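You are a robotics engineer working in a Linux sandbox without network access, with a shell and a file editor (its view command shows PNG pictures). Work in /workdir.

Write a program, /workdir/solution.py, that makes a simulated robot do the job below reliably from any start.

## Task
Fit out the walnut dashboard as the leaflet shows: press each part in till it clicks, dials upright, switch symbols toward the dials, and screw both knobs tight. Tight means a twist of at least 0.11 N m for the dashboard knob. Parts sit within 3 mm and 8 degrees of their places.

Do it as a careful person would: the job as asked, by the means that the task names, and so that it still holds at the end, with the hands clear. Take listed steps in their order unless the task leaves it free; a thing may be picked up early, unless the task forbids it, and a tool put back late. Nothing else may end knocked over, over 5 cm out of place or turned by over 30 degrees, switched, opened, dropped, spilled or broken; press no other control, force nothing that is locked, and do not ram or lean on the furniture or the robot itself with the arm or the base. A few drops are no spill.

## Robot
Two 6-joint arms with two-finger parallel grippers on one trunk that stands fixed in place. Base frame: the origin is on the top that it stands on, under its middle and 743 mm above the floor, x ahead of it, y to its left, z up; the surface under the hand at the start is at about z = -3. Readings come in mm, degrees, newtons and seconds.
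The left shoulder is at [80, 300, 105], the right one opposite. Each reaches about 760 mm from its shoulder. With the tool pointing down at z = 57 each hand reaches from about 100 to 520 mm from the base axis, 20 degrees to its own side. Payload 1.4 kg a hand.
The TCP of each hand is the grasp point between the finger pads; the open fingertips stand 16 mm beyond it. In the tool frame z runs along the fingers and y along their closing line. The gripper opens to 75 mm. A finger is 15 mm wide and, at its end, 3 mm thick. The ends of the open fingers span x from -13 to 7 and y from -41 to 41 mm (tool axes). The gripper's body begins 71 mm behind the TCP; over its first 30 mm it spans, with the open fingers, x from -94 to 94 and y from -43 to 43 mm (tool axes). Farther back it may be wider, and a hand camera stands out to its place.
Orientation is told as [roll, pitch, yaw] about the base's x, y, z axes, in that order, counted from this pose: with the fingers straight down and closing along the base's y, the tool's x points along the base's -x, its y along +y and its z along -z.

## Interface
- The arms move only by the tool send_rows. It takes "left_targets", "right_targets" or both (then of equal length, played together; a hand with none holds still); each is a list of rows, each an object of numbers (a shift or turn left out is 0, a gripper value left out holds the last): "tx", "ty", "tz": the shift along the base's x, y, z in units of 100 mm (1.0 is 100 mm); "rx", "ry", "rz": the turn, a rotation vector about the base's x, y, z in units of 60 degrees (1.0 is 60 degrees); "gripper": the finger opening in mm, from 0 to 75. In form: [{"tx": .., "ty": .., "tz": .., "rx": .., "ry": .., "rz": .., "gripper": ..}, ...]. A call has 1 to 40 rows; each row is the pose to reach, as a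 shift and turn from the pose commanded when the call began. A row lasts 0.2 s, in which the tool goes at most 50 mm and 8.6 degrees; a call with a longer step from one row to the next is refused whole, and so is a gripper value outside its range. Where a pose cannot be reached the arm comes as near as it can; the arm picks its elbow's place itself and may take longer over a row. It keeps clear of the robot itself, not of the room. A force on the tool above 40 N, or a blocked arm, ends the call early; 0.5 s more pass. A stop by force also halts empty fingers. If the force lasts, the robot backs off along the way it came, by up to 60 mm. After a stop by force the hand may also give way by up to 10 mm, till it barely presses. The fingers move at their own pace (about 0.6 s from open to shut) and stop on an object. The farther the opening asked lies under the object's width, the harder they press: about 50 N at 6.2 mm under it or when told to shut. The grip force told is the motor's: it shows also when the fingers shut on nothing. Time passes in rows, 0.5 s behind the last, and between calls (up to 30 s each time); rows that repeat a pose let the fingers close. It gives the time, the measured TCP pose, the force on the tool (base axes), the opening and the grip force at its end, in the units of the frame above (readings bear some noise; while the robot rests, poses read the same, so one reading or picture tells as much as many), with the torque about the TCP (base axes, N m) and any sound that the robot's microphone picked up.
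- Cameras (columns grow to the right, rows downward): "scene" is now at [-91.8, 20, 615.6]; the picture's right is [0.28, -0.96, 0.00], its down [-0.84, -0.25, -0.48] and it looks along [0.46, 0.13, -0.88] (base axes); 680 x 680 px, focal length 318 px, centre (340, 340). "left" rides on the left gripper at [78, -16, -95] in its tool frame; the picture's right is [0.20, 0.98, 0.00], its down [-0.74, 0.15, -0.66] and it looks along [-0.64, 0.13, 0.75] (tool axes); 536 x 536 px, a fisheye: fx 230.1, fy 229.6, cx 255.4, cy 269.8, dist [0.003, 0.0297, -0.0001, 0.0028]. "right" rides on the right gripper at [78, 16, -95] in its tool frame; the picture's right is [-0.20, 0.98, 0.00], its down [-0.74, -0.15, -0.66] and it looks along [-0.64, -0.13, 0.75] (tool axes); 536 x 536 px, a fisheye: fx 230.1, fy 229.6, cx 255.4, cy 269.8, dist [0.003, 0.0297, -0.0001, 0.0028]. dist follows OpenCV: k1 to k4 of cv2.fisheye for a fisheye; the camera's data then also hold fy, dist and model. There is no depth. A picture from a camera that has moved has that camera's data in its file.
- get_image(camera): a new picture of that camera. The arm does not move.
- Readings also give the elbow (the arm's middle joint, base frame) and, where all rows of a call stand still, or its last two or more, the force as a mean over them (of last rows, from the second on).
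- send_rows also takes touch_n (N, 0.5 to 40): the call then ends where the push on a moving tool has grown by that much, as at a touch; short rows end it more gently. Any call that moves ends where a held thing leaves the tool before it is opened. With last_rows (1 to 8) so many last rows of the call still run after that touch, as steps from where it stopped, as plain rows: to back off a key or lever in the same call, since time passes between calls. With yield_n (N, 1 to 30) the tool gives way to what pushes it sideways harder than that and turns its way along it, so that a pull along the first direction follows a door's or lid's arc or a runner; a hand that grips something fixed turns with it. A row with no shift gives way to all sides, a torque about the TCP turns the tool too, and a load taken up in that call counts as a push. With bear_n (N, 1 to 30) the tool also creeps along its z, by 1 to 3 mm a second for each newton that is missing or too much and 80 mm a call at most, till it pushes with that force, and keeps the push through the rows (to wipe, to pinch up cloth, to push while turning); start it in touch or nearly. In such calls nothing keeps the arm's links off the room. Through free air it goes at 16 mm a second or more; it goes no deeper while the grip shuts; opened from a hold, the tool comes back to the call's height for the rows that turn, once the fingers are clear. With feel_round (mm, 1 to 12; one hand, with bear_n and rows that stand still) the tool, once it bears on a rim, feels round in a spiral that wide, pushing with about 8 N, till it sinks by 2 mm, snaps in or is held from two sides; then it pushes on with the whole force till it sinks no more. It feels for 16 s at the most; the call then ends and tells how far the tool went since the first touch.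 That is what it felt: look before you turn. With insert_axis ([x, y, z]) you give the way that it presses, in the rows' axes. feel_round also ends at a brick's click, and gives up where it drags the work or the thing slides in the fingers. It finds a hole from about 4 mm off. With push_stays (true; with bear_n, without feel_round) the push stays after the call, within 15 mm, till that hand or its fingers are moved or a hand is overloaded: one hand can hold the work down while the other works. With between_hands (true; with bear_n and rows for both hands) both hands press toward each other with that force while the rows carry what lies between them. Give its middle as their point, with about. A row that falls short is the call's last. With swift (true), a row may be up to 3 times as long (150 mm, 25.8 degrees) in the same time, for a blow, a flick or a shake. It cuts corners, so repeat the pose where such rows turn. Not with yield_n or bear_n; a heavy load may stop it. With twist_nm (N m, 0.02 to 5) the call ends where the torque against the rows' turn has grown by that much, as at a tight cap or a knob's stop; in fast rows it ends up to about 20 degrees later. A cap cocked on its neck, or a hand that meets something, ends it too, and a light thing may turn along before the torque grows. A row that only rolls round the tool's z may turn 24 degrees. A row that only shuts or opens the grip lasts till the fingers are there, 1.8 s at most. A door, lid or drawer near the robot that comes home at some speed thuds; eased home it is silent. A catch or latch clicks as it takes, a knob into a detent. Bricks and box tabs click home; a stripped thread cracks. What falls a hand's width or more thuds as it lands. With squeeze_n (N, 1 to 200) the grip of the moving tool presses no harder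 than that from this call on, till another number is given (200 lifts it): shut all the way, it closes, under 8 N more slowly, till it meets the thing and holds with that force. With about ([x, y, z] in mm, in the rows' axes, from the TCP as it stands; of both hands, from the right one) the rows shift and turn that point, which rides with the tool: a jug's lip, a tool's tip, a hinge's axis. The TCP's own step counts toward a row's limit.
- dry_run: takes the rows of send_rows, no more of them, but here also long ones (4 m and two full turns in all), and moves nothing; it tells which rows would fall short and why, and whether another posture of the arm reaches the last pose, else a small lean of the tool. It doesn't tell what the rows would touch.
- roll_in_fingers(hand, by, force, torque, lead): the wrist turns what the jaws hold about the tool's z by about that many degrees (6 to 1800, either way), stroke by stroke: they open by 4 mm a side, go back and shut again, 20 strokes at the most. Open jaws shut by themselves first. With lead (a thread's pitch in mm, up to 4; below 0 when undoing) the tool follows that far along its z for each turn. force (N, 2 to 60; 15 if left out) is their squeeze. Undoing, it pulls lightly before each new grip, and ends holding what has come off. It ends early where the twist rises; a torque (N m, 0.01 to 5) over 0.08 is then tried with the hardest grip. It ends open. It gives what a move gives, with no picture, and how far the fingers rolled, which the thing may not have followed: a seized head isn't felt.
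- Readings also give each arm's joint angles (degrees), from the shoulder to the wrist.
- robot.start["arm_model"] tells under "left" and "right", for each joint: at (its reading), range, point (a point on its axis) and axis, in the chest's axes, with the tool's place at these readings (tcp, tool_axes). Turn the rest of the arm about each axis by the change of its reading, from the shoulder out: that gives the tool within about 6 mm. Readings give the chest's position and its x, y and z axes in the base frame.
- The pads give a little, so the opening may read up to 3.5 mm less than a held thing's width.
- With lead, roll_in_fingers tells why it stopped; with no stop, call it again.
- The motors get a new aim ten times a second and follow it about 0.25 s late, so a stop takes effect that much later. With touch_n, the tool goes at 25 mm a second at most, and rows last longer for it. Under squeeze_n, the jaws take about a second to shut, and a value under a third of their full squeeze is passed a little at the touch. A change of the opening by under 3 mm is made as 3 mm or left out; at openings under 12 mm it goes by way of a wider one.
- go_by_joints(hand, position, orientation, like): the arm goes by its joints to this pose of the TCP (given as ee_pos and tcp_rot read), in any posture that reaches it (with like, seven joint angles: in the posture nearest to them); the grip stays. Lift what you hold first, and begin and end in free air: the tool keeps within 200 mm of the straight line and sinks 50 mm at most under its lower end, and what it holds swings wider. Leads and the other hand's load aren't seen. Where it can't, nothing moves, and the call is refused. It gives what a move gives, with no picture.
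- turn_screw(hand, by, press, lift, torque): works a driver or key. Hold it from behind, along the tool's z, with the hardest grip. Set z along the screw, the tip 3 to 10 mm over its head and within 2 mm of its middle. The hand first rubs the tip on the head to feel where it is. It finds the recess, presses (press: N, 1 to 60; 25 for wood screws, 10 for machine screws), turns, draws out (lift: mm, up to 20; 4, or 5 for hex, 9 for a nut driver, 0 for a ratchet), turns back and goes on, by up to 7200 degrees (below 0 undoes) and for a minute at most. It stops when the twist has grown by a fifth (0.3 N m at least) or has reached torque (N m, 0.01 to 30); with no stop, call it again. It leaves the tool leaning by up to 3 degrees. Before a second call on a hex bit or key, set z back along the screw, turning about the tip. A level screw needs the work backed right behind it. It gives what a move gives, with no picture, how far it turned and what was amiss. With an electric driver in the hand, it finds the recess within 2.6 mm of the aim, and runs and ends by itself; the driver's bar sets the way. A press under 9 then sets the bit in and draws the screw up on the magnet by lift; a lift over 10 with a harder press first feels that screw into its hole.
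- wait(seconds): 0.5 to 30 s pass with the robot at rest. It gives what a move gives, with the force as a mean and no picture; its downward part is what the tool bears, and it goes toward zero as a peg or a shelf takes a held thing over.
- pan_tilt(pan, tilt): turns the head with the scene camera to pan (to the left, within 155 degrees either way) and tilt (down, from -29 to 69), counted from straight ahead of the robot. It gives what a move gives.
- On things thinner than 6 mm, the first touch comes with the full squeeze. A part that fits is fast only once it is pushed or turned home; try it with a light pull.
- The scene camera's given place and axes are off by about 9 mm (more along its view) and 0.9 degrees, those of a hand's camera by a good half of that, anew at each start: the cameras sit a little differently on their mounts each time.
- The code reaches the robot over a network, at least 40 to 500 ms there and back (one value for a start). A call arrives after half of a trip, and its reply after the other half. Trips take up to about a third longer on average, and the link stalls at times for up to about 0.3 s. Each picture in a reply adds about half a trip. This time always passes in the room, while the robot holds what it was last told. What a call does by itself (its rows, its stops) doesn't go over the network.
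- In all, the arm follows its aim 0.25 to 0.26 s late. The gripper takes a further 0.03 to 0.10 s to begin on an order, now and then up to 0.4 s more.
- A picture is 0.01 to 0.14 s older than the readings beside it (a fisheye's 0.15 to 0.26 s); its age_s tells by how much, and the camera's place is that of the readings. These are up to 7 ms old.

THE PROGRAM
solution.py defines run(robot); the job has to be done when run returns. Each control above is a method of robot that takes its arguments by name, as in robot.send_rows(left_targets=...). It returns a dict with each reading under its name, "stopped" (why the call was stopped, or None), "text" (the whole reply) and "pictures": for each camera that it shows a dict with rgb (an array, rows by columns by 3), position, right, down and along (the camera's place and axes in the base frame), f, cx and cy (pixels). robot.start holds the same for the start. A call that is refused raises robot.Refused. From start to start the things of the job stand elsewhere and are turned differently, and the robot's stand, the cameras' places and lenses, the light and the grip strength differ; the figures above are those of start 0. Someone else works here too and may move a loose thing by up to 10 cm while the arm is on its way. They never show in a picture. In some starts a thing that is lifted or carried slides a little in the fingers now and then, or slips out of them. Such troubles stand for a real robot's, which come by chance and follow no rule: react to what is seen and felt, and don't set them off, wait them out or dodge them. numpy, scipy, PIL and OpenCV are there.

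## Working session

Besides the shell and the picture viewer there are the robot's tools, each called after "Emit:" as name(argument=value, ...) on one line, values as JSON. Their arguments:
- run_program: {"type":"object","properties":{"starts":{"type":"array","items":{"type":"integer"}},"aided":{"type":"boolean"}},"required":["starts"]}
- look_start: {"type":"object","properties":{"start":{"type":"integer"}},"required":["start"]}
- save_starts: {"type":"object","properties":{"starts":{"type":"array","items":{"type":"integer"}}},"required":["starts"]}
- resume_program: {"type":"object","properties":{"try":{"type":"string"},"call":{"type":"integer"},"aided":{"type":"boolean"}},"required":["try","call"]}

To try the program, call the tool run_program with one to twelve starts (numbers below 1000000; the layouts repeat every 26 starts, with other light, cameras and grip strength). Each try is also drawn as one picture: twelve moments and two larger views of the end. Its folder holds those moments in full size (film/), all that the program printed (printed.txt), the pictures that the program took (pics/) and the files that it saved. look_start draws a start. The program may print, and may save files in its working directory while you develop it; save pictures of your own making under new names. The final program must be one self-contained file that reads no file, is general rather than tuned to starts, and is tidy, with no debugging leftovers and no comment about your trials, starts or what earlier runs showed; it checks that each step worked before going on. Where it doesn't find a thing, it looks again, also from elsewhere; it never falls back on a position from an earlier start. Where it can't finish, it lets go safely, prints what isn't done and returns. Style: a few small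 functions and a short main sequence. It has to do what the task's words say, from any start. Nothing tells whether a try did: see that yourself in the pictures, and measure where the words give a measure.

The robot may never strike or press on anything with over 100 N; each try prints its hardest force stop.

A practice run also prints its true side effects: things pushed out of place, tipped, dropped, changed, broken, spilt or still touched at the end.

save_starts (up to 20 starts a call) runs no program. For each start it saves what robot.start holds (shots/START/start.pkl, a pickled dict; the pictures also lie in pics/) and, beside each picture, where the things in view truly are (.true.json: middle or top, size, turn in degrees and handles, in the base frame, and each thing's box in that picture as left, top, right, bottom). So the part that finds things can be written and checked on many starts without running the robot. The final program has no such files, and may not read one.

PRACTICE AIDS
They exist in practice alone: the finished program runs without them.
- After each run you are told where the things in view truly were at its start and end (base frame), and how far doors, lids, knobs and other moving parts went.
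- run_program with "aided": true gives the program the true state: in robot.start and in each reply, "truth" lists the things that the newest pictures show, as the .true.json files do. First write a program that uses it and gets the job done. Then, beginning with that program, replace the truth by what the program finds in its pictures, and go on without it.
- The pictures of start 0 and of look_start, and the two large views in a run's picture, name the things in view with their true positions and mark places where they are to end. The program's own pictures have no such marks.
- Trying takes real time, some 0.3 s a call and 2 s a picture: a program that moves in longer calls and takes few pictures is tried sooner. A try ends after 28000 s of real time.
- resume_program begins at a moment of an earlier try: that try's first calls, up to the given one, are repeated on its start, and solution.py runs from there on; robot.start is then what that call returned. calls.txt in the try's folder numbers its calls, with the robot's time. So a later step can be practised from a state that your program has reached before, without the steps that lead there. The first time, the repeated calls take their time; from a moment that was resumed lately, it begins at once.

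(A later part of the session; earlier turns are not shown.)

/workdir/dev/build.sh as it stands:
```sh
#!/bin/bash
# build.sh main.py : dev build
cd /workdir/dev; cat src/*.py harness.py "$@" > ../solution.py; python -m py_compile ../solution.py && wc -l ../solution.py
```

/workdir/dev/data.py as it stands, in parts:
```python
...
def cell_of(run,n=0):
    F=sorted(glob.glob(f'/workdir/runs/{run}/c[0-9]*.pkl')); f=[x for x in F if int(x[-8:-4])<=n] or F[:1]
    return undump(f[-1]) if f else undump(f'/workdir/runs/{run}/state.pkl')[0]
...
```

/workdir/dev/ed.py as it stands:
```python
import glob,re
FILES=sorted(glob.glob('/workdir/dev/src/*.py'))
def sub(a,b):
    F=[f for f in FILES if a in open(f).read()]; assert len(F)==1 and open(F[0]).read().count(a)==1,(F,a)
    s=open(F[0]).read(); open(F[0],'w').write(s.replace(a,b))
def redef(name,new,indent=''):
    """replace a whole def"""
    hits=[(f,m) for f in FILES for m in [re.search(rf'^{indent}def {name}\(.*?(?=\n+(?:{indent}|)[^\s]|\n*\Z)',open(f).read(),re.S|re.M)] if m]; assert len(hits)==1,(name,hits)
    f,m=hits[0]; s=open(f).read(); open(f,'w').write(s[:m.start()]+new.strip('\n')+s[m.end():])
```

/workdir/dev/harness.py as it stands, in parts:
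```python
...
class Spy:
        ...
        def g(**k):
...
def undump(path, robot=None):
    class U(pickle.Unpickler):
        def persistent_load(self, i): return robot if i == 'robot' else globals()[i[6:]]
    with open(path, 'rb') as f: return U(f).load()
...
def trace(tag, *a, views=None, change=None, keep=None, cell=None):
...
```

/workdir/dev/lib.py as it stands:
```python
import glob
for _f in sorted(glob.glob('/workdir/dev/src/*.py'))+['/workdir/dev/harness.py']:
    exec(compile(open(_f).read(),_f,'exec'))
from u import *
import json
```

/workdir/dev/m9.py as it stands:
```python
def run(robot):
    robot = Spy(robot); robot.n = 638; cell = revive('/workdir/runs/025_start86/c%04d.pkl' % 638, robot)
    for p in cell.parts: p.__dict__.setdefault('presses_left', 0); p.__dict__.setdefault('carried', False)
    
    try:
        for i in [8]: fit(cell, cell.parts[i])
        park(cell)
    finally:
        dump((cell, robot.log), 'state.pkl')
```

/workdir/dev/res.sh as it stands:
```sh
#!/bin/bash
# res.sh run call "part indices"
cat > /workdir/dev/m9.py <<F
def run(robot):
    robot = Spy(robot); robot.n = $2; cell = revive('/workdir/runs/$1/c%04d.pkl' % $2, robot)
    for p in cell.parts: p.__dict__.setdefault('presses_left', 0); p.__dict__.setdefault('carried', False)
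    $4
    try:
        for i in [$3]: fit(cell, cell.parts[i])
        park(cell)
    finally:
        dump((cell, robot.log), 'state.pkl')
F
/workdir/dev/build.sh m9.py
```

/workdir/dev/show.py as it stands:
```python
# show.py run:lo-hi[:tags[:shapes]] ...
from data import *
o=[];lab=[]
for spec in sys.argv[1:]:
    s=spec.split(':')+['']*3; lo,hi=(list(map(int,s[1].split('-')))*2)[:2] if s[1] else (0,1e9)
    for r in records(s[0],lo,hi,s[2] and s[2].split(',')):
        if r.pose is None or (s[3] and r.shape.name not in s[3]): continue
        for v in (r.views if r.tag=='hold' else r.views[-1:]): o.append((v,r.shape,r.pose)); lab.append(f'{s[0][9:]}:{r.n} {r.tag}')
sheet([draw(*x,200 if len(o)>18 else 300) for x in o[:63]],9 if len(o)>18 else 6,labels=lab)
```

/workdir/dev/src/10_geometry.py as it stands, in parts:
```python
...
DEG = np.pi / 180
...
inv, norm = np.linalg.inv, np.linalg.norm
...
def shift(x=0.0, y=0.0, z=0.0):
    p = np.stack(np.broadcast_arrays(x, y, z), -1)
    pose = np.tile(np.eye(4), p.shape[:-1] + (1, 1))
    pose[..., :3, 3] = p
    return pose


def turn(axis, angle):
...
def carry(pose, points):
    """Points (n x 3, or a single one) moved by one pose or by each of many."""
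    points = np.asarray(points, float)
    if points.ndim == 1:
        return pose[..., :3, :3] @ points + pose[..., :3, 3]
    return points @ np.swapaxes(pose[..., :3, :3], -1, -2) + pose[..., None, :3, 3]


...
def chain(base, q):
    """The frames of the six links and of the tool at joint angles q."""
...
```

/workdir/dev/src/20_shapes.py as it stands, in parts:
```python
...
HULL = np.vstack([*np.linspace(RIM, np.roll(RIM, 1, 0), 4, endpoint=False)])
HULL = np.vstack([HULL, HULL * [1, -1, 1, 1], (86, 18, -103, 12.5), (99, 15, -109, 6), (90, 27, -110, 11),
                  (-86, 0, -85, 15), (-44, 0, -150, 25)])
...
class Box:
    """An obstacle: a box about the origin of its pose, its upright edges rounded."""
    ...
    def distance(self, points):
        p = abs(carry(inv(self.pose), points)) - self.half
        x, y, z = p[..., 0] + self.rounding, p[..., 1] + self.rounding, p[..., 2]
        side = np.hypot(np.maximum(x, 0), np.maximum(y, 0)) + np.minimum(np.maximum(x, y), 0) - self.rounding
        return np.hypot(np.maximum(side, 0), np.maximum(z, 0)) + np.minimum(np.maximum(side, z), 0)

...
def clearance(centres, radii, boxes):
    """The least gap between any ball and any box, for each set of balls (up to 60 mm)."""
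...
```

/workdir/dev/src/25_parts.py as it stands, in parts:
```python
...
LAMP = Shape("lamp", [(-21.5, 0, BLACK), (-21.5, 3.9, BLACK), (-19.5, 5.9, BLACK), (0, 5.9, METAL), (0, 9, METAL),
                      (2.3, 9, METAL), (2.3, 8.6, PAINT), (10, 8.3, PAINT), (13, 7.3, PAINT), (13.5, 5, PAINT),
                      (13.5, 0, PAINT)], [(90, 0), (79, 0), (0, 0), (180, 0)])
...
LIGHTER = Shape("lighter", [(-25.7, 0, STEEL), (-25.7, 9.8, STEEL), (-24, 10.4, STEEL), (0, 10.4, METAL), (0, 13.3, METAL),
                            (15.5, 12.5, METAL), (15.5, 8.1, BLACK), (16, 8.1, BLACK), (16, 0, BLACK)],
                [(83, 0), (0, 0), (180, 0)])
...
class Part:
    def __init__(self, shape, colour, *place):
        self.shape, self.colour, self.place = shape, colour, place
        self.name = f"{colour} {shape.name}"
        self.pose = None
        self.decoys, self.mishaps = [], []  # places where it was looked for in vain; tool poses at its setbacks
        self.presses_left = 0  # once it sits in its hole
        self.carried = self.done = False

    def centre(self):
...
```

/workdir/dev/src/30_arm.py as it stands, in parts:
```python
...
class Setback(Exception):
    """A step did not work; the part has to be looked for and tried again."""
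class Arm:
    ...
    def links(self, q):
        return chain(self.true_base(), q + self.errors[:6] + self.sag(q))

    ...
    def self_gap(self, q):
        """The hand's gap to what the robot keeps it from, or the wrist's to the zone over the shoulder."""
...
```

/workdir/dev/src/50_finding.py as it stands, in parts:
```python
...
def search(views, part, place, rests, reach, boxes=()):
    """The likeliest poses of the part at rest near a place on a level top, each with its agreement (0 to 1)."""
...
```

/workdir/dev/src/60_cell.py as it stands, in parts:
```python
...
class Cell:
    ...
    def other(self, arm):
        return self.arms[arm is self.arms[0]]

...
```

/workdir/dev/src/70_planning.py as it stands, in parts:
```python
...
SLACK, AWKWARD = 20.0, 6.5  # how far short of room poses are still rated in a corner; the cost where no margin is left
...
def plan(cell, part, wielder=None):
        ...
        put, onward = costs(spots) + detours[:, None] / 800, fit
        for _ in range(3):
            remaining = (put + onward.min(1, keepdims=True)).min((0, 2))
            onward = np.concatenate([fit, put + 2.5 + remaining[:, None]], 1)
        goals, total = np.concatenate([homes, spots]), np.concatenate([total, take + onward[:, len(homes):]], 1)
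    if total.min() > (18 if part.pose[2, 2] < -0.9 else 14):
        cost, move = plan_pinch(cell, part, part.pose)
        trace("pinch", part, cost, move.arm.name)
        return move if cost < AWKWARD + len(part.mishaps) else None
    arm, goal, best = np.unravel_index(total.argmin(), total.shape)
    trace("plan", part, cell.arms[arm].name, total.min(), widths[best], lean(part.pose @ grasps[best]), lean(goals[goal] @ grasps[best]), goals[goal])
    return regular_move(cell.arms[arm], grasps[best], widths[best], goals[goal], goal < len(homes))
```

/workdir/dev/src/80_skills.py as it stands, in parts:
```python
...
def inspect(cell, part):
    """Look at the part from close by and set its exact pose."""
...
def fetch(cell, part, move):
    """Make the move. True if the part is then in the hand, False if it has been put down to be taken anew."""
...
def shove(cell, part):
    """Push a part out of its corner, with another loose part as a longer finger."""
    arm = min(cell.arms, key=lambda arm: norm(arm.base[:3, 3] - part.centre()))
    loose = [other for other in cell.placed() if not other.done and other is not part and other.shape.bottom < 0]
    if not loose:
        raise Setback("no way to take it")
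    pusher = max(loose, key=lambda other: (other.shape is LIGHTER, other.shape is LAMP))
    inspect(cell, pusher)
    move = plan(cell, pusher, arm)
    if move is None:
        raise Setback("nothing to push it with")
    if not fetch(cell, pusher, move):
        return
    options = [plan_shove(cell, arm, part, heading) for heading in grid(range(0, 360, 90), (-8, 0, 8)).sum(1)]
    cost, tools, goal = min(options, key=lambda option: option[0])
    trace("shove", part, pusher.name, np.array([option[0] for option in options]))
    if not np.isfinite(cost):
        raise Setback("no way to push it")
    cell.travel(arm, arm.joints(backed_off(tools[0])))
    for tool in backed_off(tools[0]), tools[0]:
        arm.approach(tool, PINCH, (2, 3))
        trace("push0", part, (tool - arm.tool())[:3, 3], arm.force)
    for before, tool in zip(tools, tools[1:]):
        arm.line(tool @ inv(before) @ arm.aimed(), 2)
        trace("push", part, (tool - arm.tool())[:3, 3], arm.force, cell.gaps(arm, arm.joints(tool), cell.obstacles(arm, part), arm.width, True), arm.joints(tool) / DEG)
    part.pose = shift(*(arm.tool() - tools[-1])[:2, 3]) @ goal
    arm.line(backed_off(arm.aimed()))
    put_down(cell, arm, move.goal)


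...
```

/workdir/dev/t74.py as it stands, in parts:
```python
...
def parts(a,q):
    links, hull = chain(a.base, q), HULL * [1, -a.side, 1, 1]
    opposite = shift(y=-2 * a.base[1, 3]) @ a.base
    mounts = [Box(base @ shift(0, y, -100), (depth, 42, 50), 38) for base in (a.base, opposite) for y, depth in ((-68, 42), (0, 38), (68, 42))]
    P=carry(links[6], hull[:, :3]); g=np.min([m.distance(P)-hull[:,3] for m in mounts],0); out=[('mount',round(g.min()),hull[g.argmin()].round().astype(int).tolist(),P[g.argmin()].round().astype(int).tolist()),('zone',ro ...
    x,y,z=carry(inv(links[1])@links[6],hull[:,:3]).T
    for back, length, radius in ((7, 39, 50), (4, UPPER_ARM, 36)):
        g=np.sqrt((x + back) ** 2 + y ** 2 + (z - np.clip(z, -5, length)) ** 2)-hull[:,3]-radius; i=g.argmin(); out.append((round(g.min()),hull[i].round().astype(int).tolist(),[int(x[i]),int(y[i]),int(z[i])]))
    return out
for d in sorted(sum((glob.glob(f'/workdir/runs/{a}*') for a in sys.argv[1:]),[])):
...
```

```bash
cd /workdir/dev; cat > t76.py <<'E'
from data import *
import re,collections
D=undump('/workdir/runs/029_start55/dry.pkl'); cell=cell_of('025_start55'); A={a.name:a for a in cell.arms}
for a in cell.arms: a.errors*=0
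PP=[]; I=[]
def pts(a,q):
    s=np.array([1,-a.side,1]); return carry(chain(a.base,q)[6],HULL[:,:3]*s)
for nm,Q,t in D:
    m=re.search(r'\(row (\d+): (.*?); short by (.*?) mm and (.*?) deg',t); a=A[nm]
    if not m or 'body' not in m[2] or t.split('row ')[1].count(',')<3 or float(m[4])>6: continue
    j=int(m[1])-1
    if j<4 or a.self_gap(Q[j:j+1])[0]<8: continue
    r=norm((chain(a.base,Q[j])[6]-a.base)[:2,3]); q=Q[j]+np.eye(6)[0]*a.side*float(m[3])/r
    PP.append(pts(a,q)); I.append((nm,(q/DEG).round()))
PP=np.array(PP); print(len(PP))
def gap(v,P):
    b=[Box(shift(v[0],v[1])@turn(Y,v[2]*DEG)@shift(z=300),(v[3],v[4],300),min(v[3],v[4],v[5])),Box(shift(v[6],v[1],0),(v[7],v[7],v[8]),v[7])]
    return np.min([(x.distance(P)-HULL[:,3]).min(-1) for x in b],0)
best=min((optimize.least_squares(lambda v:gap(v,PP),np.array([0,0,-12,35,35,30,0,45,40.])+np.random.normal(0,5,9),loss='cauchy',f_scale=2) for _ in range(8)),key=lambda r:r.cost)
v=best.x; print(v); g=gap(v,PP); print(np.histogram(g,range(-12,30,3))[0])
for i in np.argsort(-g)[:12]: print(g[i].round(),I[i])
for nm,q in (('right',[83,14,106,54,-5,-79]),('right',[83,24,106,77,16,-26]),('left',[-132,-15,145,49,-34,75]),('right',[92,-14,140,47,-16,-76]),('left',[-83,4,124,11,29,24])): print(gap(v,pts(A[nm],DEG*np.array(q))))
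E
python t76.py 2>&1 | tail -50
```

```text
376
[ 14.45   0.22 -24.95  47.    22.4   12.92  -0.43  51.98  44.91]
[  6  12  44 119 115  33  13  10   7   1   4   2   3]
41.0 ('right', array([102.,  17., 101.,  32.,  45.,  63.]))
37.0 ('right', array([100.,  -8., 127.,  70.,  20., -42.]))
32.0 ('right', array([100.,  -7., 127.,  76.,  14., 101.]))
26.0 ('right', array([105., -12., 124.,  72.,  18., -41.]))
26.0 ('right', array([ 90.,  25., 118.,  84.,  19., -36.]))
25.0 ('left', array([-100.,   -8.,  129.,   68.,  -16.,  -79.]))
23.0 ('right', array([ 99.,  -5., 129.,  60.,  44.,  74.]))
22.0 ('right', array([ 91.,  15., 124.,  73.,  17., -48.]))
20.0 ('left', array([-98.,   8., 113.,  84., -18.,  12.]))
19.0 ('left', array([-102.,   -9.,  121.,   67.,  -24.,   37.]))
19.0 ('right', array([106.,  35.,  73.,  74.,  34.,  87.]))
18.0 ('left', array([-103.,   12.,   97.,   40.,  -26.,  -62.]))
5.015012045542356
0.010703509503963815
1.293403448290988
-6.829335737624161
-1.0277693959921468
```

```bash
cd /workdir/dev; cat > e1.py <<'E'
from ed import *
sub("""        mounts = [Box(base @ shift(0, y, -100), (depth, 42, 50), 38)
                  for base in (self.base, opposite) for y, depth in ((-68, 42), (0, 38), (68, 42))]
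        gaps = [clearance(carry(links[6], hull[:, :3]), hull[:, 3], mounts) - 3, (inv(links[0]) @ links[4])[..., 0, 3] - 70]
""","""        mounts = [Box(base @ shift(0, y, -100), (depth, 42, 50), 38)
                  for base in (self.base, opposite) for y, depth in ((-68, 42), (0, 38), (68, 42))]
        post = [Box(np.eye(4), (52, 52, 45), 52), Box(shift(14) @ turn(Y, -25 * DEG), (51, 22, 250), 13)]
        gaps = [clearance(carry(links[6], hull[:, :3]), hull[:, 3], mounts + post) - 3,
                (inv(links[0]) @ links[4])[..., 0, 3] - 70]
""")
sub("""        self.presses_left = 0  # once it sits in its hole
""","""        self.presses_left = 0  # once it sits in its hole
        self.pinch_limit = AWKWARD  # where a pinch costs more than this, it is shoved out of its corner first
""")
sub("""        return move if cost < AWKWARD + len(part.mishaps) else None
""","""        limit, part.pinch_limit = part.pinch_limit, AWKWARD / 2
        return move if cost < limit else None
""")
sub("""    if not loose:
        raise Setback("no way to take it")
    pusher = max(loose, key=lambda other: (other.shape is LIGHTER, other.shape is LAMP))
    inspect(cell, pusher)
""","""    if not loose:
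        raise Setback("nothing to push it with")
    pusher = max(loose, key=lambda other: (other.shape is LIGHTER, other.shape is LAMP))
    inspect(cell, pusher)
""")
sub("""    if move is None:
        return shove(cell, part)
    if fetch(cell, part, move):
""","""    if move is None:
        part.pinch_limit = AWKWARD + len(part.mishaps)  # holds if the shove fails
        shove(cell, part)
        part.pinch_limit = AWKWARD / 2
    elif fetch(cell, part, move):
""")
E
python e1.py; sed -i "s/p.__dict__.setdefault('carried', False)/p.__dict__.setdefault('carried', False); p.__dict__.setdefault('pinch_limit', AWKWARD)/" res.sh; ./res.sh 025_start86 638 8
```

```text
1829 ../solution.py
```

Emit:
resume_program(try="025_start86", call=638, aided=true)

```text
start 86: the program ran to its end; ended at 1924 s after 346 calls; force stops 0; side effects: none; picture: runs/030_start86/film.png
truly, at the start (base frame, mm): oil dial gauge middle [107.0, -145.0, 20.0], turned 156.0 degrees; water dial gauge middle [76.0, 154.0, 20.0], turned -87.0 degrees; fuel dial gauge middle [250.0, 140.0, 20.0], turned 77.0 degrees; amps dial gauge middle [483.0, 64.0, 20.0], turned -15.0 degrees; air vent middle [365.0, 162.0, 20.0], turned -153.0 degrees; air vent middle [526.0, 232.0, 20.0], turned -127.0 degrees; lights switch middle [267.0, -507.0, 9.0], turned -105.0 degrees; wipers switch middle [153.0, -386.0, 9.0], turned 73.0 degrees; hazard switch middle [282.0, -591.0, 9.0], turned 86.0 degrees; fan switch middle [135.0, -661.0, 9.0], turned -19.0 degrees; fog switch middle [480.0, -727.0, 9.0], turned -145.0 degrees; green warning lamp middle [389.0, -429.0, 7.0], turned -179.0 degrees; red warning lamp middle [27.0, -448.0, 7.0], turned 123.0 degrees; blue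 warning lamp middle [163.0, -310.0, 7.0], turned -135.0 degrees; cigar lighter middle [185.0, -503.0, 10.0], turned -17.0 degrees; dashboard knob middle [485.0, -509.0, 11.0], turned 48.0 degrees
truly, at the end (base frame, mm): oil dial gauge middle [359.0, -89.0, 58.0], turned -96.0 degrees; water dial gauge middle [350.0, -164.0, 58.0], turned -97.0 degrees; fuel dial gauge middle [341.0, -240.0, 58.0], turned -97.0 degrees; amps dial gauge middle [332.0, -315.0, 58.0], turned -96.0 degrees; air vent middle [323.0, -391.0, 58.0], turned 141.0 degrees; air vent middle [368.0, -14.0, 58.0], turned -164.0 degrees; lights switch middle [267.0, -507.0, 9.0], turned -105.0 degrees; wipers switch middle [153.0, -386.0, 9.0], turned 73.0 degrees; hazard switch middle [282.0, -591.0, 9.0], turned 86.0 degrees; fan switch middle [135.0, -661.0, 9.0], turned -19.0 degrees; fog switch middle [480.0, -727.0, 9.0], turned -145.0 degrees; green warning lamp middle [293.0, -146.0, 68.0], turned -176.0 degrees; red warning lamp middle [287.0, -195.0, 68.0], turned 165.0 degrees; blue warning lamp middle [281.0, -245.0, 68.0], turned 2.0 degrees; cigar lighter middle [101.0, -530.0, 19.0], turned 150.0 degrees; dashboard knob middle [485.0, -509.0, 11.0], turned 48.0 degrees
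blue lamp: it has turned too far in the fingers
```

```bash
cd /workdir; grep -v "register\|before\|watch\|chrome lighter 0\|grip chrome\|put chrome\|plan chrome" runs/030_start86/trace.txt | cut -c1-170 | uniq -f 1 | head -90; echo; grep -B8 -A12 "turned too far" runs/025_start56/trace.txt | cut -c1-150
```

```text
638 ==== blue lamp
640 inspect blue lamp 0.73 [166. -311.3 7.4] tilt 90
642 inspect blue lamp 0.65 [166.6 -311.5 7.4] tilt 90
642 pinch blue lamp 62.56 right
666 inspect blue lamp 0.70 [166. -311.7 7.4] tilt 90
668 inspect blue lamp 0.69 [166.3 -311.7 7.4] tilt 90
668 pinch blue lamp 64.70 right
681 shove blue lamp chrome lighter [inf inf inf inf inf inf inf 8.7 inf inf inf inf]
683 push0 blue lamp [0.6 -0.6 1.3] [-0.5 0.4 -0.9]
685 ! send_rows None right hand out of reach, approached as far as the arm can: row 1 (row 1: the arm would meet the robot's body; short by 7.0 mm and 1.0 degrees)
687 ! send_rows None right hand out of reach, approached as far as the arm can: row 1 (row 1: the arm would meet the robot's body; short by 6.0 mm and 1.0 degrees)
688 ! send_rows None right hand out of reach, approached as far as the arm can: row 1 (row 1: the arm would meet the robot's body; short by 7.0 mm and 1.0 degrees)
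689 ! send_rows None right hand out of reach, approached as far as the arm can: row 1 (row 1: the arm would meet the robot's body; short by 6.0 mm and 1.0 degrees)
690 ! send_rows None right hand out of reach, approached as far as the arm can: row 1 (row 1: the arm would meet the robot's body; short by 7.0 mm and 1.0 degrees)
690 push0 blue lamp [7. -1.7 -5.8] [-2.4 1.3 7.6]
691 push blue lamp [10.7 10.9 -3.6] [-3.7 -3.2 5.2] [-3.4 31. -0.3] [-4.9 -39.8 147.3 63.7 8. 26.1]
692 push blue lamp [12.4 9.9 -1.8] [-4.3 -1.7 2.8] [-4.3 31.1 4.1] [6.5 -36.6 146.3 63.2 6.2 25.2]
706 inspect blue lamp 0.58 [164.4 -276. 7.4] tilt 90
708 inspect blue lamp 0.67 [166.2 -276.1 7.1] tilt 79
708 pinch blue lamp 6.90 right
720 shove blue lamp chrome lighter [26.7 26.9 inf inf inf inf inf 3.5 3.4 inf inf inf]
722 push0 blue lamp [0.6 -0.3 0.4] [-0.2 -0.9 0.3]
723 ! send_rows None right hand out of reach, approached as far as the arm can: row 5 (row 5: the arm would meet the robot's body; short by 5.0 mm and 0.0 degrees)
724 ! send_rows None right hand out of reach, approached as far as the arm can: row 1 (row 1: the arm would meet the robot's body; short by 3.0 mm and 0.0 degrees)
725 ! send_rows None right hand out of reach, approached as far as the arm can: row 1 (row 1: the arm would meet the robot's body; short by 4.0 mm and 0.0 degrees)
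729 push0 blue lamp [0. -2.8 -5.2] [0.5 0.7 0.4]
730 push blue lamp [1.4 0.8 -3.6] [-0.8 0.5 -0.1] [2.6 28.9 8.1] [43.1 -23.6 142.2 67.5 20.9 35.7]
731 push blue lamp [0.4 -0.2 -3. ] [-0.3 0.1 -0.9] [3.3 29.2 15.1] [52. -14.1 137.5 67.6 19.7 31.7]
745 inspect blue lamp 0.73 [162.2 -231. 7.1] tilt 79
747 inspect blue lamp 0.70 [162.3 -230.9 7.1] tilt 79
747 pinch blue lamp 3.41 right
762 shove blue lamp chrome lighter [5.8 5.2 4.7 inf inf inf 2. 1.9 1.8 inf inf inf]
765 push0 blue lamp [0.2 -0.2 0.6] [-1. 0. -0.5]
766 push0 blue lamp [-0.1 -0.7 -1.4] [-0.4 0.4 -0.6]
767 push blue lamp [-0.6 0.8 0.9] [-0.1 -1.6 -0.3] [4.4 32.2 5.7] [62. -3.8 133.1 68.7 9.8 -25.8]
768 push blue lamp [-1. 1. 0.4] [-0.8 -1.4 -1.4] [11.8 31.3 15.7] [68.4 6.9 125.6 71.4 11.4 -20.6]
781 inspect blue lamp 0.72 [150.7 -190.6 7.4] tilt 90
783 inspect blue lamp 0.68 [151.1 -190.3 7.4] tilt 90
783 plan blue lamp left 7.99 35.00 34 34 [257. 110.1 7.4] tilt 90
799 grip blue lamp [-0.2 -0.6 1.8] 34.60 35.00
808 put blue lamp -0.81 [0.4 -0.8 -0.6]
812 inspect blue lamp 0.79 [257.3 108.2 7.1] tilt 79
814 inspect blue lamp 0.70 [257.1 108.2 7.1] tilt 79
814 plan blue lamp left 1.43 18.00 -26 52 [285.6 -245.7 66.4] tilt 0
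822 grip blue lamp [-0.7 -0.3 -0. ] 17.50 18.00
828 hold blue lamp 1.00 [285.4 -247.8 97.1] tilt 5 moved [-0.3 -0.2 2.1] [-0. 5.1 0.1]
833 hold blue lamp 0.98 [287.9 -247. 93.3] tilt 0 moved [-1.6 0.2 2.1] [-0. 0.2 0.1]
841 peck blue lamp 0 [0.2 0.2 -0.9] -0.99 [0.3 -0.9 -0.7]
843 hold blue lamp 1.00 [283.6 -243.2 94.9] tilt 0 moved [0.6 -0.1 -1. ] [-0. -0.5 0.1]
848 hold blue lamp 1.00 [284.9 -245.4 94.2] tilt 0 moved [0.4 -0.1 -0.6] [-0. -0.3 0.1]
856 peck blue lamp 1 [0.3 0.2 -0.6] -1.12 [1.7 -2.2 -0.9]
858 hold blue lamp 0.99 [285.1 -244. 94.6] tilt 2 moved [-0.1 -0. -0.2] [-0. 1.2 0. ]
860 hold blue lamp 0.99 [286.1 -246.7 94.3] tilt 1 moved [0.2 -0.1 -0.3] [-0. -0.5 0. ]
872 peck blue lamp 2 [0.6 1.1 0. ] -1.59 [0.8 -1.4 -1.2]
874 hold blue lamp 0.99 [285.5 -245.3 94.6] tilt 1 moved [-0.1 -0. -0. ] [-0. 0.9 0. ]
876 hold blue lamp 0.99 [285.4 -244.8 94.5] tilt 1 moved [0.1 -0. -0. ] [-0. 0.4 0. ]
888 peck blue lamp 3 [0.7 0.2 -0.4] -1.31 [0.7 -0.4 -0.6]
890 hold blue lamp 0.99 [284. -243.3 93.1] tilt 1 moved [-0.1 0. 0. ] [-0. 0.3 0. ]
896 hold blue lamp 0.93 [285.7 -247.3 95.2] tilt 10 moved [0. -0.1 1.7] [0. 10.2 -0. ]
896 SETBACK blue lamp it has turned too far in the fingers
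904 put blue lamp -1.67 [-0.6 -0.1 -1.4]
909 inspect blue lamp 0.74 [172.3 -91.8 7.1] tilt 79
911 inspect blue lamp 0.72 [172.7 -91.5 7.1] tilt 79
911 plan blue lamp left 5.16 18.00 47 -31 [63.3 -123.9 15.9] tilt 0
922 grip blue lamp [-0.6 -0.3 0.3] 17.60 18.00
930 put blue lamp 4.24 [-1.1 0.8 4.3]
935 inspect blue lamp 0.79 [61.2 -123.6 15.9] tilt 0
937 inspect blue lamp 0.80 [61.1 -123.6 15.9] tilt 0
937 plan blue lamp right 0.54 18.00 0 0 [285.6 -245.7 66.4] tilt 0
948 grip blue lamp [0.3 0.5 0.5] 16.60 18.00
955 hold blue lamp 0.89 [285.2 -245.7 96. ] tilt 1 moved [-0.3 0.2 0.6] [0. -1.4 -0. ]
958 hold blue lamp 0.87 [286.8 -246.2 94.1] tilt 1 moved [-0. -0. 0.1] [0. -0.3 -0. ]
964 peck blue lamp 0 [-0.3 0. -0.7] -9.93 [-0.3 0.3 -9.9]
966 hold blue lamp 0.97 [284.8 -245.9 81.3] tilt 6 moved [1.9 0.3 -2.7] [0.1 -6.4 0. ]
966 dipped -0.95 -0.73 -6.62
974 sink blue lamp 12 12 0.99
982 ! send_rows None heard: snap
982 press blue lamp right 1 [-0.1 0.1 -1.8] 13.58 [-0.1 -0.7 11.6]

570 peck red lamp 1 [0.2 0.1 -0. ] 1.26 [-0.6 -1.4 0.3]
572 register right 0 [0. 0. 0. 0. 0. 0.]
572 hold red lamp 0.87 [242.6 229.1 92.2] tilt 1 moved [-0.1 -0.1 -0.1] [-0. -1.4 0. ]
577 register right 1 [0. 0.2 0.7 -0.1 0. 0. ]
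577 hold red lamp 0.91 [243.6 232.3 94.8] tilt 3 moved [-0.8 -0.1 1.7] [-0. 3.3 0. ]
585 peck red lamp 2 [-0.1 0.2 1. ] 0.01 [-0.6 -1. -0.2]
587 register right 0 [0. 0. 0. 0. 0. 0.]
587 hold red lamp 0.98 [237.5 225.2 89. ] tilt 4 moved [2.9 0.6 -3.7] [-0. 4.1 0.1]
587 SETBACK red lamp it has turned too far in the fingers
594 put red lamp 1.17 [0. 0.2 1.4]
598 inspect red lamp 0.72 [116.9 6.4 15.3] tilt 0
600 inspect red lamp 0.67 [119.2 -2.2 6.5] tilt 79
600 plan red lamp left 4.17 18.00 47 -31 [242.5 229.3 65.8] tilt 0
604 before red lamp 0.82 [119.7 -3.2 7. ] tilt 79 moved [0.5 -0.9 0.5] [-0. -0. 0.]
606 before red lamp 0.69 [119.8 -3.2 7.2] tilt 79 moved [0.6 -1. 0.7] [-0. -0. 0.]
614 grip red lamp [-0.5 0.5 -0.6] 17.50 18.00
617 watch 12 1.10
620 register left 5 [0. -0.1 -0.6 0.2 0.1 0.1]
621 register right 1 [-0. 0.7 0.6 0.2 0.3 -0.4]
621 hold red lamp 0.89 [242.7 229.5 95.2] tilt 3 moved [1.3 0.1 -0.1] [0. -2.7 0. ]
627 register left 6 [0.2 0. -0.6 0.3 0.1 -0. ]
```

```bash
cd /workdir/dev; cat > t77.py <<'E'
import glob,re,collections,sys,numpy as np
S=collections.defaultdict(list)
for d in sorted(sum((glob.glob(f'/workdir/runs/{a}_*') for a in sys.argv[1:]),[])):
    try: T=open(d+'/trace.txt').read().splitlines()
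    except: continue
    cur=None
    for l in T:
        w=l.split()
        if w[1]=='plan': cur=dict(shape=w[3],lean=int(w[8]),pecks=0,n=w[0],run=d[14:],ok=False,reg=[],watch=None,arm=w[4])
        elif w[1]=='watch': cur['watch']=int(w[2])>0; S[cur['shape'],abs(cur['lean'])//15*15,cur['watch']].append(cur)
        elif w[1]=='peck': cur['pecks']+=1
        elif w[1]=='register' and cur and w[2]==cur['arm']: cur['reg'].append(int(w[3]))
        elif w[1] in('sink','stroke'): cur['ok']=True
for k in sorted(S): print(k,len(S[k]),np.bincount([c['pecks'] for c in S[k]]),[(c['run'],c['n'],c['lean'],c['pecks'],c['ok'],c['reg'][:2]) for c in S[k] if not c['ok'] or c['pecks']>3])
E
python t77.py 022 024 025
```

```text
('dial', 0, True) 63 [ 0 62  1] []
('dial', 15, True) 42 [ 0 40  2] []
('dial', 30, True) 11 [0 7 4] []
('knob', 0, True) 38 [ 0 34  4] []
('knob', 15, False) 2 [0 0 2] []
('knob', 15, True) 18 [ 0 13  4  0  0  0  0  0  1] [('022_start31', '1543', 24, 8, True, [2, 2])]
('lamp', 0, True) 6 [0 5 1] []
('lamp', 15, True) 6 [0 5 1] []
('lamp', 30, False) 1 [0 0 0 0 1] [('024_start55', '657', 36, 4, True, [3, 3])]
('lamp', 30, True) 22 [ 0 21  0  0  0  0  0  0  1] [('025_start66', '627', -31, 8, False, [8, 8])]
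('lamp', 45, False) 3 [0 1 0 2] [('025_start56', '525', 52, 3, False, [1, 1])]
('lamp', 45, True) 40 [ 0 36  3  1] []
('lamp', 60, True) 10 [0 7 1 0 0 0 1 0 1] [('022_start31', '493', 60, 6, True, [1, 0]), ('022_start31', '664', 60, 8, False, [1, 0])]
('lighter', 0, True) 27 [ 0 26  1] []
('lighter', 15, True) 1 [0 1] []
('switch', 0, False) 2 [0 1 0 1] []
('switch', 0, True) 131 [  0 127   3   0   0   1] [('022_start42', '1176', -3, 5, True, [1, 1])]
('switch', 15, True) 10 [ 0 10] []
('vent', 0, True) 18 [ 0 18] []
('vent', 15, True) 31 [ 0 30  0  0  1] [('024_start76', '383', 20, 4, True, [2, 2])]
('vent', 30, True) 9 [0 9] []
```

```bash
cd /workdir; awk '$1>=620 && $1<=800' runs/025_start66/trace.txt | grep -v "before" | cut -c1-130 | awk 'NR<14 || !/register/' | head -60; cd dev; python show.py 025_start66:640-690:hold 2>&1 | tail -3
```

```text
621 ! send_rows None heard: snap
621 press red lamp left 1 [0.4 0.4 -1.8] 26.52 [-2.1 0. 16.8]
622 ==== blue lamp
625 inspect blue lamp 0.75 [157.3 -76.9 4.3] tilt 79
627 inspect blue lamp 0.70 [157.2 -76.8 4.3] tilt 79
627 plan blue lamp right 4.26 18.00 47 -31 [310.2 99.2 63.6] tilt 0
636 grip blue lamp [-0.3 0.4 0.4] 17.50 18.00
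640 watch 46 1.12
643 register right 8 [0.5 -0.2 -0.4 0.3 -0.1 -0. ]
644 register left 6 [-0. -0. -0.2 -0.1 -0.1 -0. ]
644 hold blue lamp 0.80 [311.8 97.6 89. ] tilt 12 moved [-1.7 0.2 2.9] [-0. -11.6 -0. ]
648 register right 8 [-0.2 0.1 -0.6 0.4 -0.1 0.1]
649 register left 6 [-0.1 -0. -0.2 -0.1 -0.1 0.1]
649 hold blue lamp 0.86 [307.6 99.6 92.4] tilt 1 moved [1.4 -0.8 -0.5] [-0. 0.9 -0. ]
660 peck blue lamp 0 [-0.9 0. 1.4] -0.28 [-0.4 0.6 -0.1]
663 hold blue lamp 0.89 [308.8 99.2 93.8] tilt 2 moved [0.2 -0. 0.4] [-0. -2. -0.]
666 hold blue lamp 0.75 [310.1 99.5 90.4] tilt 0 moved [-0.3 0.1 0.2] [-0. 0.2 -0. ]
676 peck blue lamp 1 [-0.2 -0.1 -1. ] 1.37 [0.1 0.2 1.9]
679 hold blue lamp 0.76 [309.1 98. 89.9] tilt 1 moved [0. -0.1 0.1] [-0. -0.3 -0. ]
683 hold blue lamp 0.81 [310.9 98.8 92.6] tilt 1 moved [-0.1 0.1 0.1] [-0. -0.3 -0. ]
691 peck blue lamp 2 [0.2 -0. -0.1] 1.92 [0.3 0.7 2.3]
694 hold blue lamp 0.81 [308.6 97.8 90.7] tilt 1 moved [0.3 -0.1 -0. ] [-0. -0.4 -0. ]
699 hold blue lamp 0.81 [309.5 99.2 93.2] tilt 1 moved [-0.2 -0.1 -0.2] [-0. 0.7 -0. ]
709 peck blue lamp 3 [0.3 -0.2 0.6] 1.21 [-0.8 -0.3 1.7]
712 hold blue lamp 0.90 [308.2 98.4 92.5] tilt 1 moved [0.4 0. -0.4] [-0. -0.7 -0. ]
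716 hold blue lamp 0.86 [310.7 98.2 92.3] tilt 0 moved [-0. -0.1 0.3] [-0. 0.2 -0. ]
727 peck blue lamp 4 [-0.5 -0.8 -0.3] 3.02 [-1.6 -1.2 3.3]
730 hold blue lamp 0.85 [310. 97.3 93.7] tilt 0 moved [-0.1 0.2 0.2] [-0. 0.1 -0. ]
735 hold blue lamp 0.76 [310.4 99.7 89.4] tilt 1 moved [-0.3 0.1 -0.3] [-0. 0.9 -0. ]
746 peck blue lamp 5 [1.4 0.4 -0.5] 0.86 [0.1 0.5 1.2]
749 hold blue lamp 0.74 [306.6 99.2 90.1] tilt 1 moved [0. -0.1 0. ] [-0. -0.4 -0. ]
752 hold blue lamp 0.79 [309.3 97.9 91.6] tilt 1 moved [0.1 0.1 0.3] [-0. -0.6 -0. ]
761 peck blue lamp 6 [0.2 0.2 0.4] 1.96 [0.3 0.2 2.5]
764 hold blue lamp 0.87 [309.9 95.5 92. ] tilt 1 moved [-0. -0.2 -0.2] [-0. 0.6 -0. ]
767 hold blue lamp 0.83 [308.9 100.1 92.4] tilt 0 moved [-0.1 0. -0.2] [-0. 0.2 -0. ]
778 peck blue lamp 7 [-0.7 -1. 1.1] 1.34 [-0.2 0.1 1.8]
779 SETBACK blue lamp it does not go in
787 put blue lamp 1.82 [-1. 0.1 2. ]
791 inspect blue lamp 0.73 [153.4 -143.1 13.1] tilt 0
793 inspect blue lamp 0.74 [153. -143. 13.1] tilt 0
793 plan blue lamp right 0.76 18.00 20 20 [310.2 99.2 63.6] tilt 0
800 grip blue lamp [-0.3 0.2 0.6] 17.60 18.00
```

View /workdir/v/a.png

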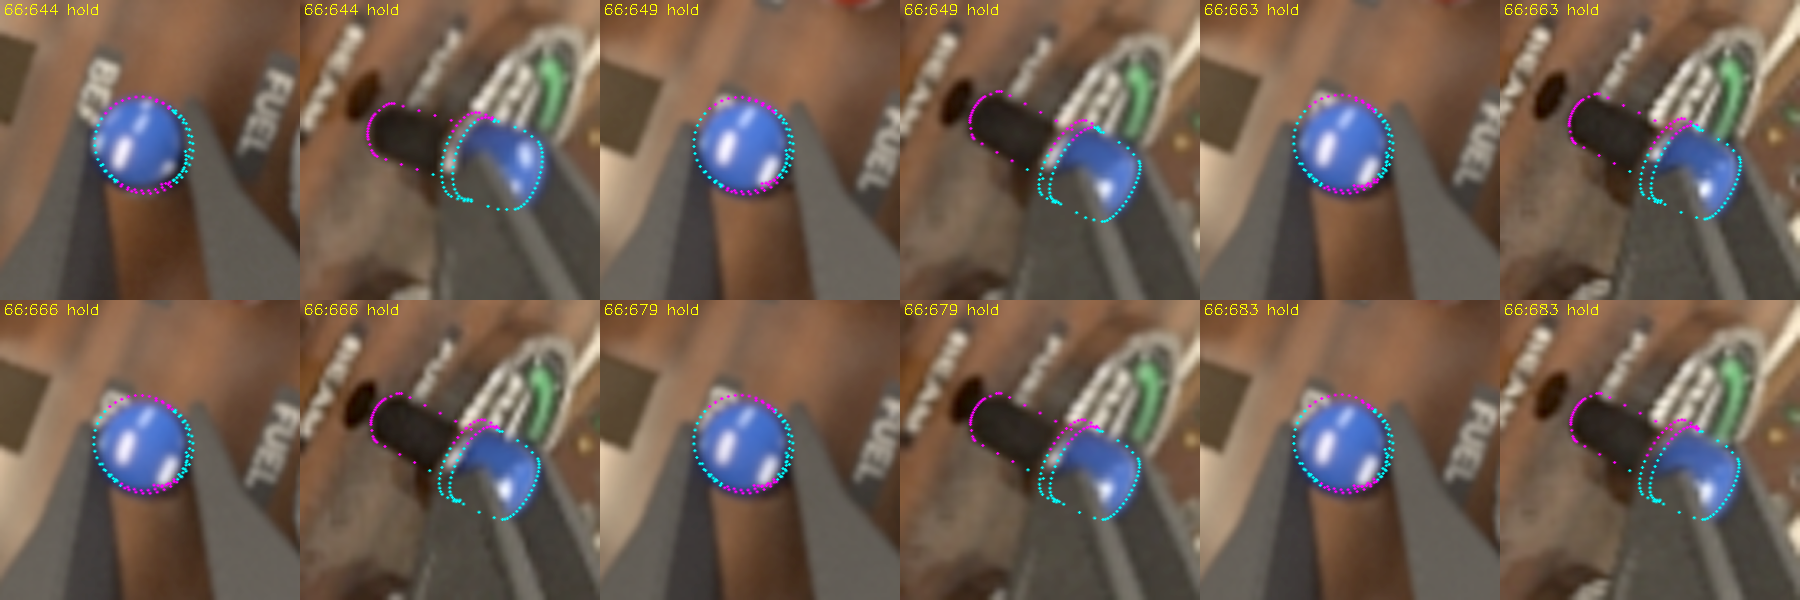

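```bash
cd /workdir/dev; cat path.py; python path.py 025_start66 right 645 730 2>&1 | tail -80
```

```text
# path.py run arm lo hi : true pinch path
from data import *
cell,log=undump(f'/workdir/runs/{sys.argv[1]}/state.pkl'); a=[x for x in cell.arms if x.name==sys.argv[2]][0]; lo,hi=map(int,sys.argv[3:5]); P0=None; off=np.array([0,0,float(sys.argv[5]) if len(sys.argv)>5 else 0])
for n,name,k,r in log[lo-8:hi]:
    if name!='get_image': a.note(r)
    if n<lo: continue
    if name!='send_rows' or a.name+'_targets' not in k: print(n,name); continue
    T=a.tool(); P0=T if P0 is None else P0; row=k[a.name+'_targets'][-1]
    print(n,len(k[a.name+'_targets']),'cmd',(100*np.array([row[x] for x in('tx','ty','tz')])).round(1),(60*np.array([row[x] for x in('rx','ry','rz')])).round(1),'at',(carry(T,PINCH+off)-carry(P0,PINCH+off)).round(1),(rotvec(T,P0)/DEG).round(1),'F',a.force,r[a.name+'_wrist_torque'][2],a.width)
print(P0[:3].round(2).tolist())
652 3 cmd [ 0.4  0.3 -0.7] [-0.2  0.   0. ] at [ 5.2 -2.7  0.3] [ 0.3 -0.6 -0. ] F [-1.5  0.  -0.1] 0.02 17.5
653 3 cmd [-0.5 -0.4 -1.2] [-0.2  0.1 -0. ] at [ 4.8 -3.6  0.2] [-0.1 -0.4  0. ] F [-1.4 -0.5 -0.1] -0.02 17.5
654 3 cmd [-0.2  0.3 -1.1] [ 0.1  0.  -0. ] at [ 5.2 -3.3 -2.6] [-0.2 -0.3  0. ] F [-0.2 -0.3 -0.1] 0.0 17.5
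655 3 cmd [-0.5  0.1  0.4] [ 0.2 -0.1 -0. ] at [ 5.2 -3.3 -2.6] [-0.2 -0.3 -0. ] F [0.6 0.  0.4] -0.01 17.5
656 3 cmd [-0.5  0.1  0.4] [ 0.2 -0.1 -0. ] at [ 5.5 -3.2 -3.2] [-0.1 -0.4 -0. ] F [1.1 0.3 0.9] -0.03 17.5
657 3 cmd [-0.5  0.1 -3. ] [-0.  0. -0.] at [ 6.1 -2.8 -4. ] [-0.  -0.6 -0.1] F [-0.6 -0.2  0.2] 0.0 17.5
658 3 cmd [-0.8 -0.1 -3. ] [-0.  0. -0.] at [ 6.2 -2.5 -5.1] [ 0.3 -0.9  0. ] F [ 1.2 -0.2  2. ] 0.03 17.5
659 3 cmd [-0.9 -0.3 -3. ] [-0.  0. -0.] at [ 6.1 -1.3 -5.1] [ 1.1 -0.9  0.1] F [0.7 0.5 2.6] 0.01 17.5
660 3 cmd [ 0.  -0.2  7.2] [-0.  0.  0.] at [ 4.2 -2.9 -4.9] [ 0.5 -0.3  0.1] F [ 0.5  0.7 -0.3] 0.0 17.5
661 3 cmd [0.3 0.3 9.8] [-0.2  0.3  0.1] at [ 3.5 -3.1  3.9] [0.1 0.3 0.2] F [-1.5 -0.2 -1.8] -0.02 17.5
662 get_image
663 get_image
664 3 cmd [ 1.3 -0.6 -3.1] [ 1.7  0.2 -0.1] at [ 5.2 -3.   0.9] [1.3 0.  0.1] F [ 0.4  0.8 -0.6] -0.02 17.5
665 get_image
666 get_image
667 3 cmd [ 0.1 -0.4 -2.4] [ 0.2  0.3 -0.1] at [ 4.9 -3.2 -3.2] [ 1.5  0.  -0.2] F [1.7 0.2 0.5] -0.01 17.5
668 3 cmd [ 0.1 -0.3  0.9] [-0.   0.3  0.1] at [ 3.9 -4.  -2.5] [ 1.4  0.4 -0.2] F [ 0.  -0.4 -0.3] -0.01 17.5
669 3 cmd [0.9 0.3 0.5] [0.1 0.  0.1] at [ 4.3 -3.7 -1.5] [ 1.4  0.3 -0.1] F [-1.1 -0.5 -0.1] -0.01 17.5
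670 3 cmd [ 0.6  0.1 -0. ] [0.  0.1 0. ] at [ 5.3 -3.5  1.3] [1.7 0.4 0.2] F [-1.6 -0.5  0.1] -0.02 17.5
671 3 cmd [-0.2 -0.  -1.5] [-0.1  0.  -0.2] at [ 5.4 -3.2  0.3] [1.9 0.4 0. ] F [0.2 0.8 0.5] 0.02 17.5
672 3 cmd [-0.3 -0.3 -0.9] [-0.2 -0.  -0.1] at [ 5.2 -3.6 -0.5] [1.8 0.4 0.1] F [0.  0.8 0.2] 0.02 17.5
673 3 cmd [-0.1  0.  -3. ] [-0.  0. -0.] at [ 5.3 -3.6 -2. ] [1.8 0.3 0.1] F [ 1.7 -0.4  0.4] 0.02 17.5
674 3 cmd [-0.2 -0.  -3. ] [-0.  0. -0.] at [ 5.3 -3.6 -2.9] [1.8 0.3 0.1] F [-0.3 -0.5  2.7] -0.23 17.5
675 3 cmd [-0.2  0.  -3. ] [-0.  0. -0.] at [ 5.2 -3.5 -3.1] [1.9 0.4 0.1] F [-0.3 -1.   6.5] -0.28 17.5
676 3 cmd [ 0.  -0.1  6.4] [-0.  0.  0.] at [ 5.1 -3.6 -2.6] [1.9 0.4 0. ] F [0.5 0.1 1.5] -0.02 17.5
677 3 cmd [-1.6  0.6  9.1] [-0.1 -0.1  0.2] at [ 3.9 -4.4  0.5] [ 1.5  0.9 -0. ] F [ 0.5 -0.8 -0.1] 0.04 17.5
678 get_image
679 get_image
680 3 cmd [1.5 0.5 1.2] [ 0.3 -0.5  0. ] at [ 6.6 -2.9  4.4] [ 1.7  0.2 -0.1] F [0.2 0.8 0.3] 0.0 17.5
681 3 cmd [-0.9 -0.8 -1.5] [0.1 0.3 0. ] at [ 5.7 -3.7  3.2] [ 1.6  0.3 -0. ] F [0.3 1.3 0.2] -0.01 17.5
682 get_image
683 get_image
684 3 cmd [-0.1 -0.2 -4.7] [0.4 0.3 0.1] at [ 4.4 -4.3 -1.1] [1.8 0.5 0. ] F [-0.2  0.7  0.1] -0.01 17.5
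685 3 cmd [ 0.7  0.2 -0.1] [0.1 0.2 0. ] at [ 4.  -4.3 -0.5] [1.8 0.7 0.1] F [-1.4 -0.1  0.5] 0.04 17.5
686 3 cmd [ 1.   0.2 -0.4] [ 0.1  0.  -0.1] at [ 4.8 -4.   0.3] [2.1 0.6 0. ] F [-0.5 -0.6 -0.2] -0.01 17.5
687 3 cmd [ 0.3 -0.  -0.8] [-0.1  0.1 -0. ] at [ 5.  -4.1 -1. ] [ 2.1  0.7 -0. ] F [-1.   0.5  0.5] -0.02 17.5
688 3 cmd [ 0.1  0.  -3. ] [-0.  0.  0.] at [ 5.5 -3.7 -2.2] [ 2.1  0.7 -0. ] F [-1.3 -0.4  1.7] -0.09 17.5
689 3 cmd [-0.2 -0.1 -3. ] [-0.  0. -0.] at [ 5.6 -3.6 -2.2] [ 2.1  0.7 -0.1] F [ 0.2 -2.2  3.9] -0.21 17.5
690 3 cmd [-0.3 -0.2 -3. ] [-0.  0. -0.] at [ 5.5 -3.5 -2.2] [2.4 0.4 0. ] F [-0.1  0.4  3. ] -0.09 17.5
691 3 cmd [ 0.  -0.2  7.8] [-0.  0.  0.] at [ 5.4 -3.6 -1.8] [2.4 0.4 0. ] F [0.2 0.7 0.8] 0.0 17.5
692 3 cmd [-2.  -0.1  7.6] [-0.5 -0.1  0. ] at [ 3.8 -4.9  1.3] [ 1.7  1.2 -0. ] F [ 0.2 -1.1 -0.3] 0.03 17.5
693 get_image
694 get_image
695 3 cmd [0.8 1.6 0.4] [ 0.7 -0.3  0. ] at [ 6.  -2.8  4.2] [ 2.4  0.5 -0. ] F [1.4 1.4 0.8] 0.06 17.5
696 3 cmd [-1.4 -0.5 -1.3] [-0.1  0.3  0. ] at [ 5.  -3.1  4.6] [ 2.6  0.7 -0.1] F [-0.2  0.1 -1. ] -0.01 17.5
697 3 cmd [-0.6 -0.2 -1.5] [-0.1  0.2  0. ] at [ 4.5 -3.6  3.3] [ 2.5  0.8 -0. ] F [ 1.4  0.9 -0.1] 0.0 17.5
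698 get_image
699 get_image
700 3 cmd [ 0.   0.9 -5. ] [-0.7 -0.2 -0. ] at [ 4.6 -3.5  1.5] [2.  0.8 0. ] F [-1.2  0.1 -0.1] 0.02 17.5
701 3 cmd [-0.3  0.4 -1.5] [-0.2 -0.1 -0. ] at [ 4.7 -3.4  1.1] [2.  0.8 0. ] F [ 0.4 -1.5  0. ] 0.02 17.5
702 3 cmd [-0.4  0.3 -1.3] [-0.2 -0.1 -0. ] at [ 4.9 -3.3 -0.7] [1.8 0.4 0. ] F [0.2 0.7 1.3] 0.0 17.5
703 3 cmd [-0.6  0.2 -0.3] [-0.   0.2 -0. ] at [ 4.3 -3.6 -2.4] [ 1.7  0.4 -0. ] F [0.  0.2 0.2] 0.0 17.5
704 3 cmd [-0.1  0.4  0.6] [0.  0.1 0. ] at [ 3.3 -3.3 -2.7] [1.7 0.7 0.1] F [-1.1 -0.3 -0.1] 0.01 17.5
705 3 cmd [0.7 0.2 0.7] [ 0.  -0.  -0.1] at [ 4.  -2.8 -1.9] [1.7 0.6 0. ] F [-0.5 -1.  -0.1] 0.02 17.5
706 3 cmd [ 0.1 -0.  -3. ] [-0.  0.  0.] at [ 4.  -2.8 -2.8] [1.7 0.7 0.1] F [-1.4  0.1  2.3] -0.07 17.5
707 3 cmd [ 0.1 -0.1 -3. ] [-0.  0.  0.] at [ 4.  -2.8 -2.9] [1.7 0.7 0.1] F [-0.3 -0.6  2.4] -0.09 17.5
708 3 cmd [ 0.1 -0.1 -3. ] [-0.  0.  0.] at [ 4.  -2.8 -3.1] [1.7 0.7 0. ] F [-0.5 -1.7  4.5] -0.29 17.5
709 3 cmd [ 0.  -0.2  7.8] [-0.  0.  0.] at [ 3.5 -3.2 -2.6] [1.5 0.8 0.2] F [-1.  -1.1 -1.2] -0.02 17.5
710 3 cmd [ 0.4 -1.8 10.3] [ 0.3 -0.2  0.1] at [ 3.2 -4.2  2.5] [1.3 1.1 0.1] F [ 0.5  1.4 -0.4] 0.01 17.5
711 get_image
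712 get_image
713 3 cmd [ 2.4 -1.  -1.6] [ 1.  -0.1 -0.1] at [ 6.6 -4.   2.9] [2.3 0.5 0. ] F [ 0.6 -0.3 -1.2] 0.02 17.5
714 3 cmd [-0.7 -0.7 -1.1] [ 0.   0.3 -0. ] at [ 5.7 -4.5  2.2] [2.3 0.7 0. ] F [ 0.2  0.9 -0.5] 0.0 17.5
715 get_image
716 get_image
717 3 cmd [ 0.  -0.2 -4.3] [-0.1  0.2 -0.1] at [ 5.5 -4.8 -1.1] [ 2.4  0.6 -0. ] F [0.4 1.  0.4] -0.02 17.5
718 3 cmd [-0.1 -0.2 -0.5] [-0.1  0.2  0. ] at [ 4.6 -5.2 -1. ] [2.3 0.9 0.1] F [-0.2 -1.3 -0.3] -0.03 17.5
719 3 cmd [ 0.7  0.2 -0.5] [-0.1  0.  -0.1] at [ 4.9 -5.  -1.4] [2.3 0.9 0. ] F [-1.3  0.  -0.8] 0.0 17.5
720 3 cmd [ 0.4  0.  -0.3] [-0.1  0.  -0. ] at [ 4.9 -5.  -1.4] [2.3 0.9 0. ] F [-1.4 -0.3  0. ] 0.01 17.5
721 3 cmd [ 0.4  0.  -0.3] [-0.1  0.  -0. ] at [ 5.  -4.9 -1.5] [ 2.3  0.9 -0. ] F [-0.8 -0.4 -0.1] 0.01 17.5
722 3 cmd [ 0.3 -0.  -0.2] [-0.1  0.  -0. ] at [ 5.8 -4.3 -1.7] [2.2 1.  0.1] F [-1.7 -1.2  0. ] -0.02 17.5
723 3 cmd [-0.3 -0.6 -0.1] [-0.1 -0.  -0.1] at [ 6.1 -4.2 -1.6] [ 2.1  1.1 -0.1] F [0.5 0.8 1.7] 0.01 17.5
724 3 cmd [-0.3 -0.4 -3. ] [-0.  0.  0.] at [ 6.1 -4.2 -1.7] [ 2.2  1.1 -0.2] F [ 0.9 -1.   4.8] -0.24 17.5
725 3 cmd [-0.3 -0.4 -3. ] [-0.  0.  0.] at [ 6.4 -4.1 -1.9] [ 2.3  0.8 -0.3] F [ 1.2 -0.1  4.2] -0.11 17.5
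726 3 cmd [-0.5 -0.4 -3. ] [-0.  0. -0.] at [ 6.  -4.3 -1.9] [ 2.8  0.3 -0.3] F [0.1 0.  2.7] -0.03 17.5
727 3 cmd [ 0.1 -0.2  8.8] [-0.  0.  0.] at [ 3.9 -6.3 -1.6] [ 2.2  0.9 -0.2] F [-1.4 -0.6  0. ] 0.02 17.5
728 3 cmd [-1.   1.7  8.5] [ 0.1 -0.4  0.4] at [ 4.7 -5.5  3.7] [ 2.1  1.1 -0.3] F [-1.4 -0.1 -0.2] 0.01 17.5
729 get_image
730 get_image
[[-0.33, 0.89, -0.32, 310.32], [0.65, 0.46, 0.6, 94.89], [0.68, -0.01, -0.73, 109.03]]
```

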